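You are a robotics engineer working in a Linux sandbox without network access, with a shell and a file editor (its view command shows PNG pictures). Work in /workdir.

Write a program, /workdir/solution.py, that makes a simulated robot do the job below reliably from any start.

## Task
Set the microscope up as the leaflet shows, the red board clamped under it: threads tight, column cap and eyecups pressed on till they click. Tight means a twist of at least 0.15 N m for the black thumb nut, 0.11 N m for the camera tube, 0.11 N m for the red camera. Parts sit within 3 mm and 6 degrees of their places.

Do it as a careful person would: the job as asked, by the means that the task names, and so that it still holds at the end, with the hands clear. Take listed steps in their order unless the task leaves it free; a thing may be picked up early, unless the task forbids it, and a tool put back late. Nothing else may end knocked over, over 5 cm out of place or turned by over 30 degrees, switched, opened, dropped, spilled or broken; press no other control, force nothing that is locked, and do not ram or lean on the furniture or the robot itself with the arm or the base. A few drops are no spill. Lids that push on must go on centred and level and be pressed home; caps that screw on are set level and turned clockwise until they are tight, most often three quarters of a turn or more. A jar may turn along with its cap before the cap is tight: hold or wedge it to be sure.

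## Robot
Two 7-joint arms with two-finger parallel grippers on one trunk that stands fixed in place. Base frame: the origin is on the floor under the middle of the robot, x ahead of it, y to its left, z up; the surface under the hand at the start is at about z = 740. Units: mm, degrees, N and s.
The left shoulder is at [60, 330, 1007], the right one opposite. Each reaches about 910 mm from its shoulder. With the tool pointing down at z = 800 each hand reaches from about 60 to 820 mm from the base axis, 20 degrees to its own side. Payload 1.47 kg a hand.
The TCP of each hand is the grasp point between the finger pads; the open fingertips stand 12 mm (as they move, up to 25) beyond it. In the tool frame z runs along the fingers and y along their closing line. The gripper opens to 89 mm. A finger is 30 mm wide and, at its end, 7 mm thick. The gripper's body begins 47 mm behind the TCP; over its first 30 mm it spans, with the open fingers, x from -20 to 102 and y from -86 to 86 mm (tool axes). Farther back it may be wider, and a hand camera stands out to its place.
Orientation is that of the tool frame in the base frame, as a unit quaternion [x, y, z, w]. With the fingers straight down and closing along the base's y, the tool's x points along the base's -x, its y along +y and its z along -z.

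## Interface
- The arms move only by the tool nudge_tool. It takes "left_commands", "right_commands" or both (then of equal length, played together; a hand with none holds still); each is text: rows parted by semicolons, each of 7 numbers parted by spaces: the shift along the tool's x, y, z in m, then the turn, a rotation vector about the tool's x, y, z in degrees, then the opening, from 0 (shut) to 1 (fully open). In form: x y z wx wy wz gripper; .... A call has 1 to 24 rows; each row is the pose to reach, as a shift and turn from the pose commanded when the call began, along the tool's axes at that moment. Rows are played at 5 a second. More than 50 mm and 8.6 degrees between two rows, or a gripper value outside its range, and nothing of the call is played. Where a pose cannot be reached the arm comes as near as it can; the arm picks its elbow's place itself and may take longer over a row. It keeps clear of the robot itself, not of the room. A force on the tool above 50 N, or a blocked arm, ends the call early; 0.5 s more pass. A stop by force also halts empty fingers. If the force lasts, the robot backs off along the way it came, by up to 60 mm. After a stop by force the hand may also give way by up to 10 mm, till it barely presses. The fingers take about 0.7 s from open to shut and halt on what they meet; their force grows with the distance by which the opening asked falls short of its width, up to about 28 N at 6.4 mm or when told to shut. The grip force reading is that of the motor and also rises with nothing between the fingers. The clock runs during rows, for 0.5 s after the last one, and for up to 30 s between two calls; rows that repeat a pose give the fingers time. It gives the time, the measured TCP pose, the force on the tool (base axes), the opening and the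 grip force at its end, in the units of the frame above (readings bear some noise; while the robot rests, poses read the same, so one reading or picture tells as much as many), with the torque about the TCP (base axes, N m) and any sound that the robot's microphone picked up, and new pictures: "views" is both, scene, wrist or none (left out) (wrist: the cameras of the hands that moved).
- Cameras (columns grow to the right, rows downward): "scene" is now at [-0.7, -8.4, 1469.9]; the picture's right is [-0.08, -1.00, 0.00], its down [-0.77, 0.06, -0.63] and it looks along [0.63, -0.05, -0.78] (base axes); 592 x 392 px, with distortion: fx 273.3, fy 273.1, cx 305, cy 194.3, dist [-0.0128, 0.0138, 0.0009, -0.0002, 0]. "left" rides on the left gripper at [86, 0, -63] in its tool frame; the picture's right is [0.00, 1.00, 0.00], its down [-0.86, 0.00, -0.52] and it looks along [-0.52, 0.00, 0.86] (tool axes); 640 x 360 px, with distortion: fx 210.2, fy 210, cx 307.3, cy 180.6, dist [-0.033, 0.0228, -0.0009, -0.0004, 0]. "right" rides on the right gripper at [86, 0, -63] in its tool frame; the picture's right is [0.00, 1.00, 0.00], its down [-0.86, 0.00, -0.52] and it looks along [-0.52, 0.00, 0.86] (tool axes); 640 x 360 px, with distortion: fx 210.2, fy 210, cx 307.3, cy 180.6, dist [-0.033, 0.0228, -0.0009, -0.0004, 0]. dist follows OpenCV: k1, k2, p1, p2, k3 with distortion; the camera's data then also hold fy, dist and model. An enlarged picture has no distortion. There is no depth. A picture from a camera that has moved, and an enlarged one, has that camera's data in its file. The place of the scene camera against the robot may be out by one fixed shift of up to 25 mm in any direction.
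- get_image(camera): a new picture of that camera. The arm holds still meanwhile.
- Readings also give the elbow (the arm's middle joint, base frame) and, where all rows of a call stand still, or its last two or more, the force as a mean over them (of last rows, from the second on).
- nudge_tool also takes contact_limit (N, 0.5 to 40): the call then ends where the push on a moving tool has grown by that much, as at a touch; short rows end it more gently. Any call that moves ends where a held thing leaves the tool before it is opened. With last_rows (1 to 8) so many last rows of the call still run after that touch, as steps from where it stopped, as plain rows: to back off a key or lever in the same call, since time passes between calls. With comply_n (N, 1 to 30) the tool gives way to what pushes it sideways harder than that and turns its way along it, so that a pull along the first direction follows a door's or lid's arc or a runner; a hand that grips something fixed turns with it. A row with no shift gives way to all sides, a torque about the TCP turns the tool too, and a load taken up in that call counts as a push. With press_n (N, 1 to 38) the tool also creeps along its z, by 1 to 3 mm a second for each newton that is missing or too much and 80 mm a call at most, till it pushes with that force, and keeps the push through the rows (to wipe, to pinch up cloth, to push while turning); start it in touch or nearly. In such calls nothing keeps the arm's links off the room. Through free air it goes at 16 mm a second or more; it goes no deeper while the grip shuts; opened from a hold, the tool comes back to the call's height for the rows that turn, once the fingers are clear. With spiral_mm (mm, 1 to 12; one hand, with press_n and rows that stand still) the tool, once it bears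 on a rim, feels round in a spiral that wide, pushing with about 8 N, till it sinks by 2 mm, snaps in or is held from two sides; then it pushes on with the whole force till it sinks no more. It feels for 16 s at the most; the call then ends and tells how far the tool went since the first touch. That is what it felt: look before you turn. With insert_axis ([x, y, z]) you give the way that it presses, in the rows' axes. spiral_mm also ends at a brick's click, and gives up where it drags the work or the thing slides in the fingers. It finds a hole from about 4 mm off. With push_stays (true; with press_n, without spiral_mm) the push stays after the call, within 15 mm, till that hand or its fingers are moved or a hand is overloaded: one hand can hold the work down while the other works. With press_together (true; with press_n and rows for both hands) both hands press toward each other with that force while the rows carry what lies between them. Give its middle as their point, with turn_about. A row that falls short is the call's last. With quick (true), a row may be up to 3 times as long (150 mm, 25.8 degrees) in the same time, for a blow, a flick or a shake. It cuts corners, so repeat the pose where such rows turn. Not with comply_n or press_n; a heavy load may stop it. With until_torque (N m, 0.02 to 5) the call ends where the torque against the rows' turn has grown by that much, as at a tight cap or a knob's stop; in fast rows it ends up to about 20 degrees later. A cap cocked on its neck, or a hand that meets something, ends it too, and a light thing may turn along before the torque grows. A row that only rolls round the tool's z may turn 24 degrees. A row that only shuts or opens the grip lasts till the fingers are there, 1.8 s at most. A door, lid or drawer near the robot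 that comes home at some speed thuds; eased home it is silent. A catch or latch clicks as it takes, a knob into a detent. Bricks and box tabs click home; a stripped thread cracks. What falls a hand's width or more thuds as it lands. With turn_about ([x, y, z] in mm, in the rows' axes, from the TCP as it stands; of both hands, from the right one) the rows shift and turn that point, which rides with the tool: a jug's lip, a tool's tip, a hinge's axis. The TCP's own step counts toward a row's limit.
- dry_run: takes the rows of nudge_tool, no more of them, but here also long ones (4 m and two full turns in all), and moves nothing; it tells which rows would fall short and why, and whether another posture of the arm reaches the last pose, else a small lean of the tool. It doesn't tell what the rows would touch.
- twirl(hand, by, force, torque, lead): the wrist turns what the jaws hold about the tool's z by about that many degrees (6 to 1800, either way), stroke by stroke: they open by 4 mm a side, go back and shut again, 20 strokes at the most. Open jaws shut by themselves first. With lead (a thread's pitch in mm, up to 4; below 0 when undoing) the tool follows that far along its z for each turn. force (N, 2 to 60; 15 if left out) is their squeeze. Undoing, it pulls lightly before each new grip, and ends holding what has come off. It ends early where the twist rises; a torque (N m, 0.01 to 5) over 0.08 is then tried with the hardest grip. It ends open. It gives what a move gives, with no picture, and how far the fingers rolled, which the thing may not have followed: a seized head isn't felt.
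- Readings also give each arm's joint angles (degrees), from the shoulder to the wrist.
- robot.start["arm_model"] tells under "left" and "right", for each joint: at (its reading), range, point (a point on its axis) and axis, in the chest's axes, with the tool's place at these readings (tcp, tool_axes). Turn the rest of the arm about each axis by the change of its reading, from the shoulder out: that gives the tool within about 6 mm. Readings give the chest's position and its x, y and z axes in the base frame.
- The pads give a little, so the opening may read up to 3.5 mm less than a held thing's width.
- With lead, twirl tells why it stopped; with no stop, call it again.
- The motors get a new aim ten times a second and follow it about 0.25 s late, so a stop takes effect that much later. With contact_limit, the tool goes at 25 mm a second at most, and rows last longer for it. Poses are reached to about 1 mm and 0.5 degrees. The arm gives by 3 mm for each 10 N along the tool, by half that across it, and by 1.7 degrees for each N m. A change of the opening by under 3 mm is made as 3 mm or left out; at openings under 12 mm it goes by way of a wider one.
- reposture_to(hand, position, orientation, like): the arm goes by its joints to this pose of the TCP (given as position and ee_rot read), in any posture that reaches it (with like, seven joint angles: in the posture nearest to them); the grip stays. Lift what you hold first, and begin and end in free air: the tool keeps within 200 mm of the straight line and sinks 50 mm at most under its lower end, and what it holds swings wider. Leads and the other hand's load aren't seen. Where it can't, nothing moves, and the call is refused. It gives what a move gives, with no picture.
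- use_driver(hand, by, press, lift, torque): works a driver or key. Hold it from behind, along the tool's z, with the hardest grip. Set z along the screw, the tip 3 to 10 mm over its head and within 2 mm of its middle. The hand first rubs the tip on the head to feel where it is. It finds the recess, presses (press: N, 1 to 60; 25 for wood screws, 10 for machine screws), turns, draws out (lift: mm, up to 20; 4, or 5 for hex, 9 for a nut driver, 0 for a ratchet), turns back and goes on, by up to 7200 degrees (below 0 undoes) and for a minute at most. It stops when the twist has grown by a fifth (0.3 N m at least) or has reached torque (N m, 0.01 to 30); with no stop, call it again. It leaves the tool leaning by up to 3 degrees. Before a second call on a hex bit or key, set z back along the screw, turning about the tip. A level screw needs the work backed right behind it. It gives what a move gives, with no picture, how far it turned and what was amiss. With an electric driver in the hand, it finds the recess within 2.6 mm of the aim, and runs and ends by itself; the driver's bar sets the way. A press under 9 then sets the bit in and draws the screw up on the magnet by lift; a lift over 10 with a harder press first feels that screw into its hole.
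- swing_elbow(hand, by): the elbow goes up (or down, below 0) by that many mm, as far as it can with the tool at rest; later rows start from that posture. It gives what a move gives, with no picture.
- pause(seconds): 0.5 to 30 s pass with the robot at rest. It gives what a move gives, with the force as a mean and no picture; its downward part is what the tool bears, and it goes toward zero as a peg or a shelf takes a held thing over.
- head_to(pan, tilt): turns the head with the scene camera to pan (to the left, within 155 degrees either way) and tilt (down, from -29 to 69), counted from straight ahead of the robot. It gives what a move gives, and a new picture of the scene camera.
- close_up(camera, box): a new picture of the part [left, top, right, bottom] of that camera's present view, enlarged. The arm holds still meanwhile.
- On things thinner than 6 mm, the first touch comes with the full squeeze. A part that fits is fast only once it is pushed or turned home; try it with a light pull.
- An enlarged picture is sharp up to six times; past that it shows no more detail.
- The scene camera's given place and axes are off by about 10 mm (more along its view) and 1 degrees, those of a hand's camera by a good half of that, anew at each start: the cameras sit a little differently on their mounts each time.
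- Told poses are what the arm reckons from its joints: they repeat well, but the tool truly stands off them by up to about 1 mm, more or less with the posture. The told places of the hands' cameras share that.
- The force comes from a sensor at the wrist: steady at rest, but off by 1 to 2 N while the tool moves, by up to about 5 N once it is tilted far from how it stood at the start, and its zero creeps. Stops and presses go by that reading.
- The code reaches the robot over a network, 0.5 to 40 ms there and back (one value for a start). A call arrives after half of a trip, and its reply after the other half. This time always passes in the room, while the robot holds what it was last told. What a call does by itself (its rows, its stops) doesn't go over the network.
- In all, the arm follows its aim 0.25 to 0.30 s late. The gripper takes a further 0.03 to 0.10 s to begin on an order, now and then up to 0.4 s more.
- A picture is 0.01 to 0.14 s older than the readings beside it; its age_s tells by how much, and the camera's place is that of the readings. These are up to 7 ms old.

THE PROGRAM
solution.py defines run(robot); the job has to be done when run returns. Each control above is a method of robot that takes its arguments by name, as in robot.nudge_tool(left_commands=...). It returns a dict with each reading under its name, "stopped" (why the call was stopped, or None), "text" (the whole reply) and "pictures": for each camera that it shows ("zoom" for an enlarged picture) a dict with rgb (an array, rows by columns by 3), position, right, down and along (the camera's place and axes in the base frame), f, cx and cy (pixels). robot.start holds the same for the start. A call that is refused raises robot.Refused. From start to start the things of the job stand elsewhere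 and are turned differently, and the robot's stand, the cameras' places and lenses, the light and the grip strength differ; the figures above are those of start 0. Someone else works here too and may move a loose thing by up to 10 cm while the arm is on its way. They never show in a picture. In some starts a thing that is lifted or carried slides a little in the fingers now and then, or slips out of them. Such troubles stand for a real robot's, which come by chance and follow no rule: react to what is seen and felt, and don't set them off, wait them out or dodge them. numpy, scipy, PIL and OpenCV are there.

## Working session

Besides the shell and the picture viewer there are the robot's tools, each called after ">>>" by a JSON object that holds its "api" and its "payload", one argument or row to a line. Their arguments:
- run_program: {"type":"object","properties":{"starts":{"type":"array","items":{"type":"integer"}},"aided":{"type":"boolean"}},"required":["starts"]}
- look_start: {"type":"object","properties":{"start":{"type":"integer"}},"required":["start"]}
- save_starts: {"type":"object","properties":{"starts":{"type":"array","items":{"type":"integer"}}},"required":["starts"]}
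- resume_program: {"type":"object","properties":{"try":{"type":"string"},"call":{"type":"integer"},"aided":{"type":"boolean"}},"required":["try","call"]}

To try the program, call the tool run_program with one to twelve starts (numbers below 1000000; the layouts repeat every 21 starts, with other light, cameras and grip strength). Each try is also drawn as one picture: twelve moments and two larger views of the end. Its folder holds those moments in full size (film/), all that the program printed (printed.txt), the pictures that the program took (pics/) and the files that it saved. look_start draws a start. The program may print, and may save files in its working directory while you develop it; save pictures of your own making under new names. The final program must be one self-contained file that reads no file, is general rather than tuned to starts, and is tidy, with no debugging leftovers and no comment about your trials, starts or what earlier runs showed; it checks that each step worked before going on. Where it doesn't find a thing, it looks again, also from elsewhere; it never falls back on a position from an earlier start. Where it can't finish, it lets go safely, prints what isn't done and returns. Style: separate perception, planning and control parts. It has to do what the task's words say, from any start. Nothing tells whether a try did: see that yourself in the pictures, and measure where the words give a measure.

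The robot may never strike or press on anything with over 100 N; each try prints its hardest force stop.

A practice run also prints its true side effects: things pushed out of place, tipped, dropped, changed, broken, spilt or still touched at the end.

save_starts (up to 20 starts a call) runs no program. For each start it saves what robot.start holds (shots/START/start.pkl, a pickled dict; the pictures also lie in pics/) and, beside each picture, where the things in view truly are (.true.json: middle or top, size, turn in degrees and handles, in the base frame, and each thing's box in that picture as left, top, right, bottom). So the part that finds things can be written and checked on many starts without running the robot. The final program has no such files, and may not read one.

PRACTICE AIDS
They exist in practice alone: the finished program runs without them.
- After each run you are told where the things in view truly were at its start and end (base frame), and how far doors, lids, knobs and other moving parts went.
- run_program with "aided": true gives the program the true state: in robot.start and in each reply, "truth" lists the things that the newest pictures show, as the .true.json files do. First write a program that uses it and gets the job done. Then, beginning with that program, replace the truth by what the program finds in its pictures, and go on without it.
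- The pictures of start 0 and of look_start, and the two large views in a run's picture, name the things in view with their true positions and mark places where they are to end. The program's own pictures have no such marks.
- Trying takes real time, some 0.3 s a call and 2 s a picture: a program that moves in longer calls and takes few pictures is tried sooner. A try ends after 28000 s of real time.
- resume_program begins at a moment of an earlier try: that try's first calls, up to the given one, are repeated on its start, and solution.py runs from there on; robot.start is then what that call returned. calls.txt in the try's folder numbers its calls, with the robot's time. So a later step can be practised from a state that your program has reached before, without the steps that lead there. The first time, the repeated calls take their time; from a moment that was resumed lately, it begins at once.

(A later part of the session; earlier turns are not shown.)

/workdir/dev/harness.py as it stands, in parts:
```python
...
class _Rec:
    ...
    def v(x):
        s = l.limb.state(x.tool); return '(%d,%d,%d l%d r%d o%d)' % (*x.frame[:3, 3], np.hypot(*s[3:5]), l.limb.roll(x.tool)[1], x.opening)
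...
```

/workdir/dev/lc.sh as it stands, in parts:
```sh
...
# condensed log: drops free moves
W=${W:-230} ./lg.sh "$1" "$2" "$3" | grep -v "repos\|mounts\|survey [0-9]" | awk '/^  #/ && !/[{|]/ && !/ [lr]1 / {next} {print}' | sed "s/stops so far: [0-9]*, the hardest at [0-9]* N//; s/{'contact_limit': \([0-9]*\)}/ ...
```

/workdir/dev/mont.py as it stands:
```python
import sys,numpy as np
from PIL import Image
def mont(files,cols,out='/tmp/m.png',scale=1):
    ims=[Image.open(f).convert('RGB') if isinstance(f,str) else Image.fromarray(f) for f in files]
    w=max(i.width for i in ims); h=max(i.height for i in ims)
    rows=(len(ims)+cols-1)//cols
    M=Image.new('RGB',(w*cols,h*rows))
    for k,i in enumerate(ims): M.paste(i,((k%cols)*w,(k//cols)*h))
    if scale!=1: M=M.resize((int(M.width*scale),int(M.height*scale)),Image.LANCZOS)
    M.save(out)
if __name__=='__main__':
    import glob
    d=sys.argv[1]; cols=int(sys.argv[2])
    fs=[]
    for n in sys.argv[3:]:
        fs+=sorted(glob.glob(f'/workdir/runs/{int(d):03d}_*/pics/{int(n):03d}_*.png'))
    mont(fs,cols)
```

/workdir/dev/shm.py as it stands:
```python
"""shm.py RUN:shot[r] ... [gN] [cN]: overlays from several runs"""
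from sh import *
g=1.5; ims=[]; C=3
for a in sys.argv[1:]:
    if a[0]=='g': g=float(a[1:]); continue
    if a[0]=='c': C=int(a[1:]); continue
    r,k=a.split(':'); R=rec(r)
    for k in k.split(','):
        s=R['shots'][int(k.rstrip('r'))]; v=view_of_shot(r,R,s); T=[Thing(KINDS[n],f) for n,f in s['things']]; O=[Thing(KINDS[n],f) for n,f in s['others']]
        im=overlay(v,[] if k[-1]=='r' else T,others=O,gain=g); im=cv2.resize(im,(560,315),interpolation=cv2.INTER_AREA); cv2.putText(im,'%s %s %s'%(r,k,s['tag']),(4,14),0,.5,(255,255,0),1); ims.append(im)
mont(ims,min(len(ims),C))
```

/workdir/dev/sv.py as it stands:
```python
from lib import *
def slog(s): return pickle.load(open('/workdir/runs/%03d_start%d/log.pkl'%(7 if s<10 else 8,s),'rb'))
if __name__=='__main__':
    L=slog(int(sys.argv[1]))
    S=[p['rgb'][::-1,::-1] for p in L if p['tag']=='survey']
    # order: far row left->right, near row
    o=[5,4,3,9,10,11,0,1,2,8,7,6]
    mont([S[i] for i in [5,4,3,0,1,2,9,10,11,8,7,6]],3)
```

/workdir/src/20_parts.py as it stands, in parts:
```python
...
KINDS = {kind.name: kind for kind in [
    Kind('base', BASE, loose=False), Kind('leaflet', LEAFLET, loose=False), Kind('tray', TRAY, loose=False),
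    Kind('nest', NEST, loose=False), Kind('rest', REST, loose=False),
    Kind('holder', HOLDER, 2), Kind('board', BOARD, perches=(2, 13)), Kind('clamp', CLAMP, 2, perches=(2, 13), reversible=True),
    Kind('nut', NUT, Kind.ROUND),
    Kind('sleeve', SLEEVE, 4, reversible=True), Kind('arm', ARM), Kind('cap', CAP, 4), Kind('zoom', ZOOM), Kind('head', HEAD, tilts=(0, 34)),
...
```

View /tmp/m.png

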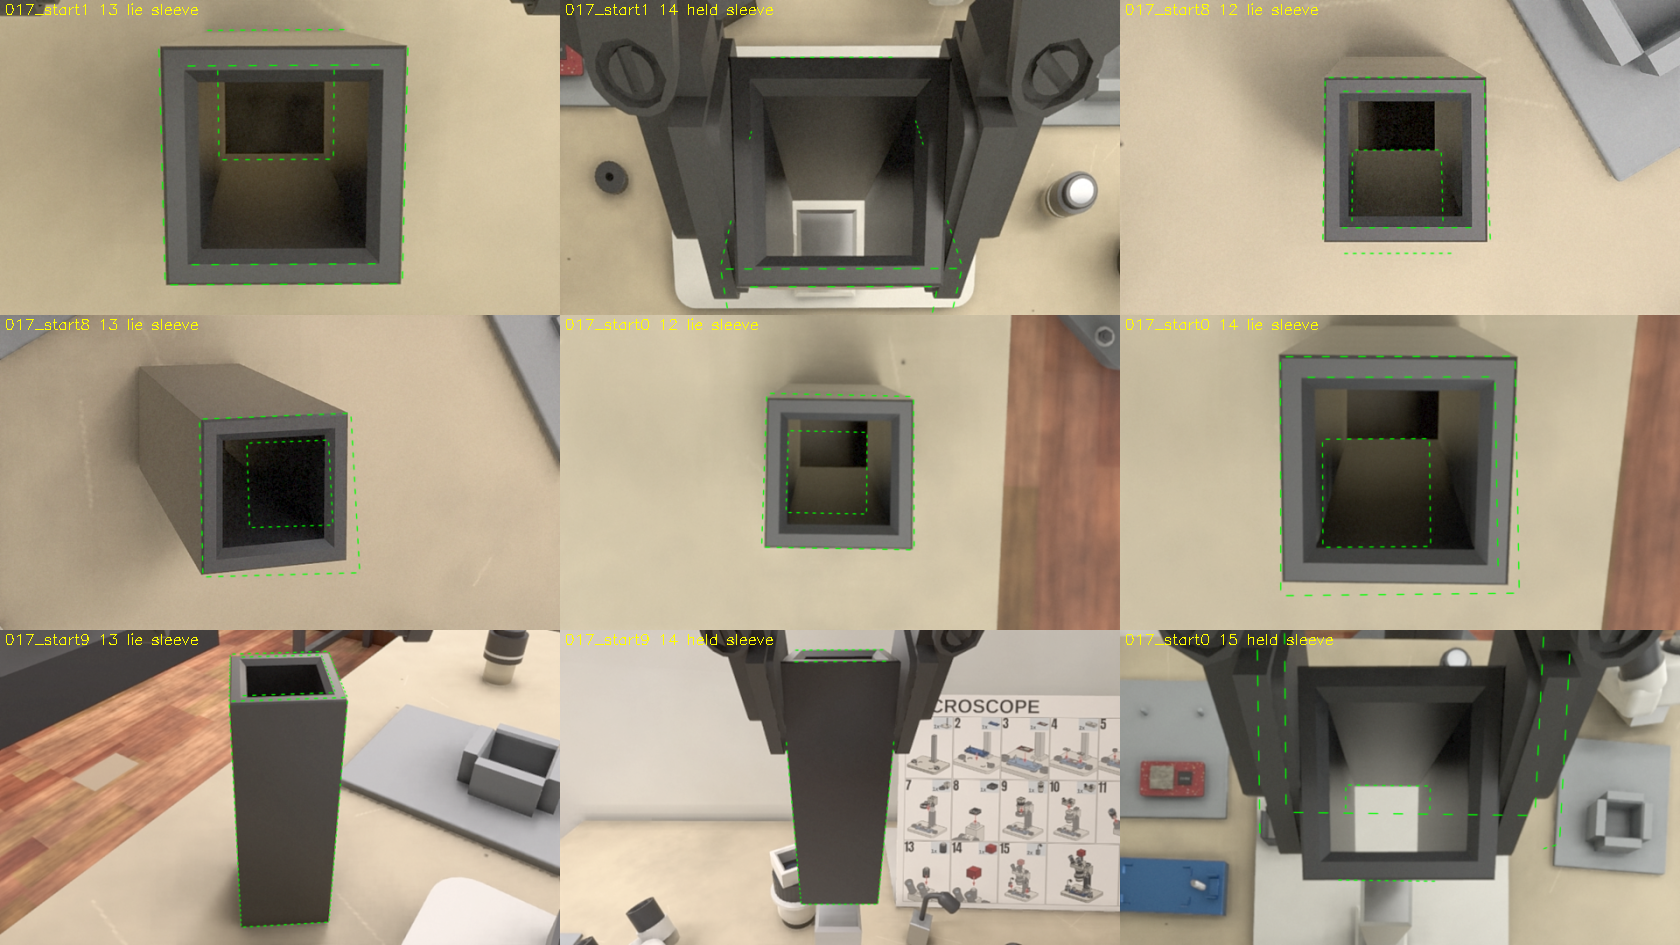

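```bash
cd /workdir/dev; export OMP_NUM_THREADS=1 OPENBLAS_NUM_THREADS=1; grep -h "heard" ../runs/01[4-7]*/log.txt | sed 's/.*heard: //' | cut -c1-30 | sort | uniq -c; grep -A16 "#573" ../runs/017_start0/log.txt | sed 's/stops so far: 1, the hardest at 50 N//; s/ nudge//; s/stopped in//' | cut -c1-135; python3 - <<'E'
import json,glob
from lib import *
seen={}
for f in sorted(glob.glob('/workdir/shots/*/pics/*.true.json'))[:12]:
    d=json.load(open(f))
    for t in (d if isinstance(d,list) else d.get('things',[])):
        seen.setdefault(t['name'],t)
for n,t in seen.items(): print(n,{k:v for k,v in t.items() if k not in('name','box','middle','turn')})
print({k:np.ptp(v.shape.hull,axis=0).round(1).tolist() for k,v in KINDS.items() if v.loose})
E
```

```text
      4 snap
     10 thud
      1 thud | stopped in row 10 (righ
      1 thud | stopped in row 11 (left
      5 thud, thud
      1 thud, thud | stops so far: 1, 
      1 thud, thud, thud
      5 thud, thud, thud, thud
  #573 t1112 r11 p(613.3 -90.0 1085.2) F(1.5 1.3 -0.1) T(-0.10 -0.06 -0.19) w46.0 g28 {'until_torque': 0.07}  |  row 2 (right hand): th
  #574 t1113 r11 p(613.6 -90.4 1085.0) F(0.8 1.7 0.0) T(0.00 0.04 -0.18) w46.0 g27 {'until_torque': 0.07}  |  row 2 (right hand): the t
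  #575 t1114 r11 p(613.4 -90.7 1085.0) F(1.6 1.9 -0.3) T(0.02 -0.09 -0.19) w46.0 g27 {'until_torque': 0.07}  |  row 3 (right hand): the
  #576 t1115 r10 p(612.9 -91.1 1084.3) F(1.0 0.0 -0.3) T(-0.18 -0.03 -0.03) w46.0 g28 {'until_torque': 0.07}  |  row 3 (right hand): th
  #577 t1116 r10 p(612.9 -90.6 1084.2) F(0.7 0.8 -0.6) T(-0.02 0.00 0.01) w46.4 g28 {'until_torque': 0.07}  |  row 2 (right hand): the 
  #578 t1117 r9 p(612.6 -91.0 1084.1) F(-1.4 -1.9 -0.6) T(-0.22 -0.05 0.07) w46.0 g25 {'until_torque': 0.07}  |  row 2 (right hand): th
  #579 t1118 r1 p(613.2 -89.1 1085.0) F(2.7 -0.9 0.5) T(-0.21 0.21 1.64) w47.2 g28  
  #580 t1119 r1 p(613.1 -89.4 1084.5) F(0.1 0.5 -0.5) T(-0.08 -0.01 -0.01) w69.3 g0  
  #581 t1120 r4 p(597.8 -98.2 1142.1) F(0.1 0.4 -0.7) T(-0.06 -0.01 -0.02) w69.3 g0  
 placed camera False (0.2 1.2 0.0 0.2 0.5 -0.9) q(0.18) shot 163
 check felt (0.7 1.2 -4.4 0.8 0.2 -30.0) seen (1.6 2.1 -4.4 1.1 0.5 -30.9) q(0.18) shot 163
  #583 t1124 r15 p(297.8 -477.8 1059.2) F(-0.1 0.4 -0.5) T(-0.09 -0.01 0.00) w69.3 g0  
  #584 t1129 repos r1 p(297.8 -477.9 1059.1) F(0.1 0.7 -0.6) T(-0.11 0.00 0.00) w69.3 g0  
== left lamp  call 584  real 1623s
 plan 2.0s right w24 g49/3.0 (769,-244,740 l49 r94 o38)>(605,10,760 l50 r226 o31)
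  #585 t1134 r14 p(740.8 -357.5 880.0) F(0.4 0.4 0.1) T(-0.07 0.04 0.03) w88.8 g0  
 refit lamp True (782.9 -246.9 786.2) tilt 0.0 d (1.3 0.6 0.0) a0.0 q(0.76 0.66) shot 164
blue board holder {'centre': [656.0, -306.0, 757.0], 'size': [128.0, 52.0, 35.0], 'yaw': -91.0, 'tilt': 0, 'foot_top_z': [740.0, 775.0]}
red logic board {'centre': [552.0, -295.0, 755.0], 'size': [62.0, 34.0, 4.0], 'yaw': -90.0, 'tilt': 0, 'foot_top_z': [753.0, 757.0]}
toe clamp {'centre': [552.0, -375.0, 757.0], 'size': [34.0, 16.0, 8.0], 'yaw': -90.0, 'tilt': 0, 'foot_top_z': [753.0, 761.0]}
height sleeve {'centre': [465.0, 262.0, 795.0], 'size': [38.0, 38.0, 110.0], 'yaw': 3.0, 'tilt': 0, 'foot_top_z': [740.0, 850.0]}
focus arm {'centre': [771.0, 369.0, 774.0], 'size': [82.0, 160.0, 60.0], 'yaw': 81.0, 'tilt': 5, 'foot_top_z': [738.0, 810.0]}
zoom body {'centre': [820.0, 143.0, 794.0], 'size': [64.0, 78.0, 108.0], 'yaw': -128.0, 'tilt': 0, 'foot_top_z': [740.0, 848.0]}
binocular head {'centre': [458.0, 147.0, 785.0], 'size': [98.0, 99.0, 90.0], 'yaw': 8.0, 'tilt': 35, 'foot_top_z': [720.0, 850.0]}
eyepiece {'centre': [463.0, 372.0, 764.0], 'size': [29.0, 29.0, 48.0], 'yaw': 115.0, 'tilt': 0, 'foot_top_z': [740.0, 788.0]}
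spot lamp {'centre': [700.0, -414.0, 787.0], 'size': [49.0, 24.0, 93.0], 'yaw': -12.0, 'tilt': 0, 'foot_top_z': [740.0, 833.0]}
black thumb nut {'centre': [814.0, -65.0, 746.0], 'size': [24.0, 24.0, 13.0], 'yaw': -76.0, 'tilt': 0, 'foot_top_z': [740.0, 753.0]}
column cap {'centre': [426.0, -233.0, 748.0], 'size': [34.0, 34.0, 16.0], 'yaw': -29.0, 'tilt': 0, 'foot_top_z': [740.0, 756.0]}
rubber eyecup {'centre': [578.0, -616.0, 747.0], 'size': [36.0, 36.0, 14.0], 'yaw': 32.0, 'tilt': 0, 'foot_top_z': [740.0, 754.0]}
{'holder': [52.0, 128.0, 35.0], 'board': [33.9, 61.9, 4.0], 'clamp': [16.0, 34.0, 8.0], 'nut': [23.8, 23.8, 13.0], 'sleeve': [38.0, 38.0, 110.0], 'arm': [159.7, 81.2, 60.5], 'cap': [34.0, 34.0, 16.0], 'zoom': [78.5, 64.9, 107.5], 'head': [99.0, 97.9, 89.1], 'eyepiece': [29.7, 29.7, 48.0], 'eyecup': [35.7, 35.7, 14.0], 'tube': [28.8, 28.8, 41.5], 'camera': [45.9, 45.9, 43.0], 'lamp': [50.3, 24.0, 93.0]}
```

```bash
cd /workdir/dev; export OMP_NUM_THREADS=1 OPENBLAS_NUM_THREADS=1; python3 shm.py 017_start0:152,154,156,159,161,163 g1.8
```

```text
(no output)
```

View /tmp/m.png

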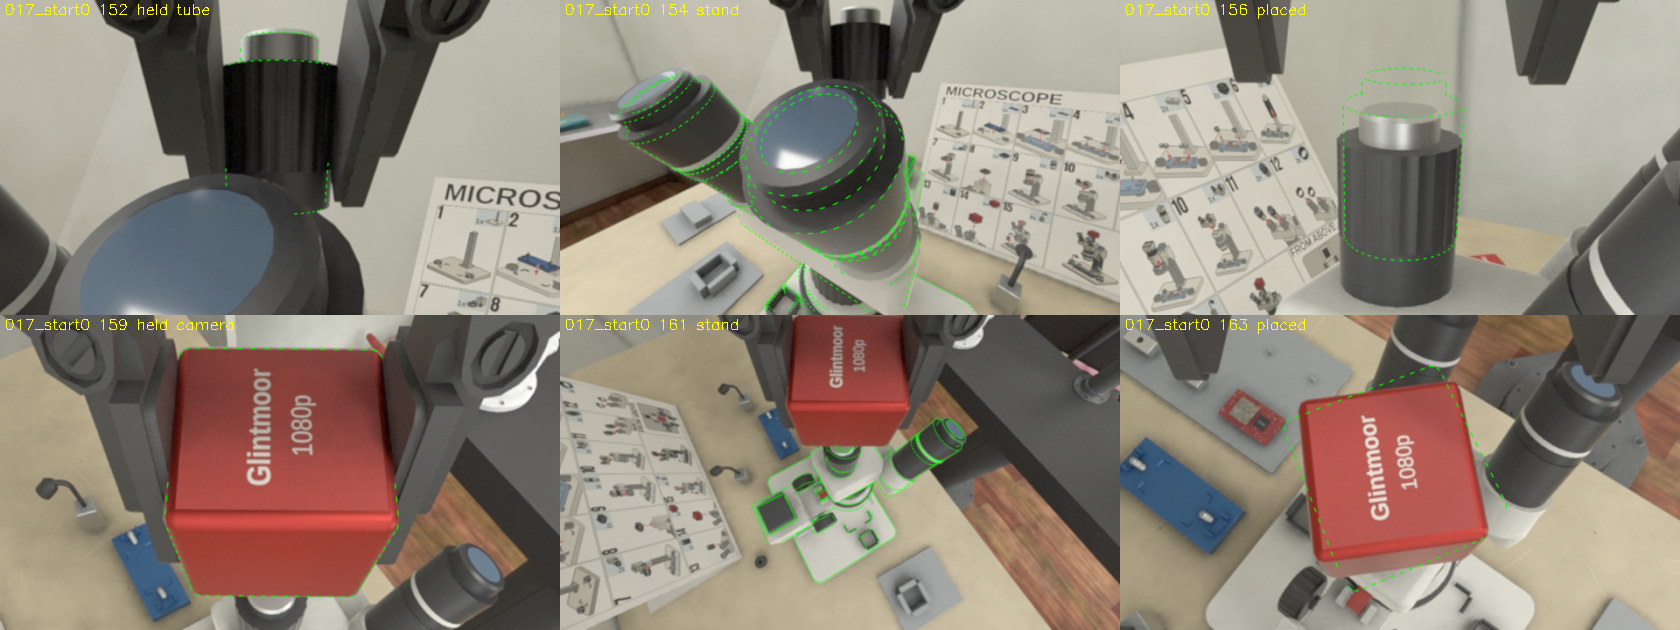

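```bash
cd /workdir/dev; cat p2.py; ls det | head -30; cat tr.py; cat d2.py | head -30; cat d1.py
```

```text
from p1 import *
from collections import Counter
def world(s,name):
    T=[Thing(KINDS[n],f) for n,f in pickle.load(open('det/%d.pkl'%s,'rb'))]; out=pickle.load(open('det/o%d.pkl'%s,'rb'))
    placed={'base':[t for t in T if t.kind.name=='base'][0]}
    for st in STEPS:
        seat=placed[st.parent].frame@st.seat
        th=max([t for t in T if t.kind.name==st.kind and t not in placed.values()],key=lambda t:t.centre[1]); B=[t for t in T if t is not th]
        if st.name==name: break
        th.frame=seat; placed[st.name]=th
    if angle_between(th.frame[:3,2],Z)<8 and st.kind!='arm': th.frame=aligned(th.frame,Z)
    th.frame=th.kind.righted(th.frame)
    return th,B,out,st,seat
def why(s,name):
    th,B,out,st,seat=world(s,name.strip('!'))
    if '!' in name: B=[b for b in [Thing(KINDS[n],f) for n,f in pickle.load(open('det/%d.pkl'%s,'rb'))] if np.linalg.norm(b.centre-th.centre)>8]
    holds=[(l,g) for l in LIMBS for g in grasps_of(th.kind)]
    R=RouteSearch(th.kind,[lying_station(th),seat_station(st,seat)],holds,B)
    print(s,name,th.frame[:3,3].round(),'z',th.frame[:3,2],'yaw %d'%heading(th.frame[:3,0]),'base',[b.frame[1,3].round() for b in B if b.kind.name=='base'])
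    for p in (0,):
        H=R.hopes[p]; c=Counter(); S=R.stations[p]
        idx=np.argwhere(np.isfinite(H)); n=len(idx); idx=idx[np.random.default_rng(0).permutation(n)[:120]]
        for h,v in idx:
            l,g=holds[h]; cost,vis=R.visit(S,l,g,S.frames[v]); tag=l.name[0]+':'
            if np.isfinite(cost): c[tag+'ok%d'%angle_between(g.tool[:3,2],-Z)]+=1; continue
            if not suits(th.kind,g,round(g.width+7,1)): c[tag+'self']+=1; continue
            e,la=S.sweeps(S.frames[v],S.frames[v]@g.tool,13); balls=l.balls(np.r_[e,la],hand_balls(round(g.width+7,1)))
            if headroom(balls).min()<1: c[tag+'table']+=1; continue
            b=min(B,key=lambda b:clearance(balls,[b],12).min()); c[tag+b.kind.name+('/arm' if clearance(balls[:,:-6],[b],12).min()>.7 else '')]+=1
        print('   ',p,n,dict(c.most_common(9)),'best %.1f'%min([R.revise(0,2+h) for h in np.argsort(H.min(1))[:150]]))
if __name__=='__main__':
    for a in sys.argv[1:]: s,n=a.split(':'); why(int(s),n.replace('_',' '))
0.pkl
1.pkl
10.pkl
11.pkl
12.pkl
13.pkl
14.pkl
15.pkl
16.pkl
17.pkl
18.pkl
19.pkl
2.pkl
3.pkl
4.pkl
5.pkl
6.pkl
7.pkl
8.pkl
9.pkl
o0.pkl
o1.pkl
o10.pkl
o11.pkl
o12.pkl
o13.pkl
o14.pkl
o15.pkl
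o16.pkl
o17.pkl
import json,glob
def truth(s):
    out={}
    for f in glob.glob('/workdir/shots/%d/pics/*.true.json'%s):
        for t in json.load(open(f))['things']: out[t['name'],tuple(t['centre'])]=t
    return list(out.values())
if __name__=='__main__':
    from collections import Counter
    print([len(truth(s)) for s in range(20)]); print(Counter(t['name'] for s in range(20) for t in truth(s)))
    for s in range(20): print(s,[(t['name'][-6:],t['tilt'],t['centre'][2]) for t in truth(s) if t['tilt']>0])
from sv import *
M=pickle.load(open('MF.pkl','rb')); C=pickle.load(open('CF.pkl','rb'))
ims=[]
for s,i in ((0,7),(0,9),(0,2),(9,7),(12,10),(6,4)):
    p=[p for p in slog(s) if p['tag']=='survey'][i]; e=Evidence(View(p,M[s,p['cam']]),C[s,p['cam']])
    up=lambda a:cv2.resize((255*np.clip(np.stack(a,-1),0,1)).astype(np.uint8),(640,360),interpolation=0)[::-1,::-1]
    bg=np.maximum(e.explained,e.tray)
    ims+=[p['rgb'][::-1,::-1],up([e.fit('dark'),e.fit('pale'),e.fit('grey')]),up([(bg-e.fit('metal')),e.fit('metal')-bg,e.fit('dark')])]
mont(ims,3,scale=.85)
from sv import *
from tr import truth
M=pickle.load(open('MF.pkl','rb')); C=pickle.load(open('CF.pkl','rb'))
TN={'holder':'blue board holder','board':'red logic board','clamp':'toe clamp','sleeve':'height sleeve','zoom':'zoom body','eyepiece':'eyepiece','lamp':'spot lamp','nut':'black thumb nut','cap':'column cap','eyecup':'rubber eyecup','head':'binocular head','arm':'focus arm'}
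LOOSE='holder board clamp clamp nut nut sleeve arm cap zoom head eyepiece eyepiece eyecup eyecup tube camera lamp lamp'.split()
def detect(s):
    ps=[p for p in slog(s) if p['tag']=='survey']; vs=[View(p,M[s,p['cam']]) for p in ps]
    out=table_outline([Evidence(v,C[s,p['cam']]) for v,p in zip(vs,ps)])
    ev=[Evidence(v,C[s,p['cam']],out) for v,p in zip(vs,ps)]
    F=find_things([k for k in KINDS.values() if not k.loose],ev,out)
    fs=[]
    for cam in('left','right'):
        fv=[View(p,M[s,cam]) for p in slog(s) if p['tag']=='finger' and p['cam']==cam]; b=Body(Shape(finger_solids(88.75),2.),fv[0].told@inverse(HAND_CAMERA)); fs+=[(b,v) for v in fv]
    T=[f.thing for f in F if f.thing.kind.name!='leaflet']
    q=fit_edges(fs+[(t,v) for t in T for v in views_of(t,ev,12)],[FreeMount(M[s,c]) for c in('left','right')]+[FreeBody([t],(8,8,.5,.1,.1,3)) for t in T],stages=COARSE_TO_FINE+COARSE_TO_FINE[-1:])
    print('q%.2f'%q,twist_of(M[s,'left']),twist_of(M[s,'right'])) if len(sys.argv)==2 else 0
    ev=[Evidence(v,C[s,p['cam']],out) for v,p in zip(vs,ps)]
    for e in ev:
        for f in F: e.explain(f.thing)
    G=find_things([KINDS[n] for n in LOOSE],ev,out,[f.thing for f in F])
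    pickle.dump(out,open('/workdir/dev/det/o%d.pkl'%s,'wb'))
    return vs,F,G
def report(s,F,G,full=False):
    T=truth(s); o=[]
    for g in F+G:
        n=g.thing.kind.name; c=g.thing.centre; tilt=angle_between(g.thing.frame[:3,2],Z)
        ts=sorted([t for t in T if t['name']==TN.get(n)],key=lambda t:np.linalg.norm(c-t['centre']))
        e=np.linalg.norm(c-ts[0]['centre']) if ts else 0; dt=abs(tilt-ts[0]['tilt']) if ts else (abs(tilt-90) if n=='tube' else tilt)
        if n in('eyecup','eyepiece') and e>30 and len(ts)<2: e=0; dt=tilt
        if full or e>(12 if n in('arm','head') else 6) or dt>8 or g.share<.2 or g.support<.33: o.append('%s(%d,%d,%d) e%.0f t%.0f/%s s%.2f q%.2f'%(n,*c,e,tilt,ts[0]['tilt'] if ts else '-',g.share,g.support))
    print(s,len(F),len(G),'; '.join(o),flush=True)
if __name__=='__main__':
    for s in map(int,sys.argv[1:]):
        t=time.time(); vs,F,G=detect(s); report(s,F,G,len(sys.argv)==2); print('  %.0fs'%(time.time()-t),end=' ')
        pickle.dump([(g.thing.kind.name,g.thing.frame) for g in F+G],open('/workdir/dev/det/%d.pkl'%s,'wb'))
        if len(sys.argv)==2:
            print({k.name:[int(angle_between(r[:3,2],Z)) for r in k.rests] for k in KINDS.values()})
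            mont([overlay(vs[i],[g.thing for g in F+G]) for i in [5,4,3,0,1,2,9,10,11,8,7,6]],3,scale=.8)
```

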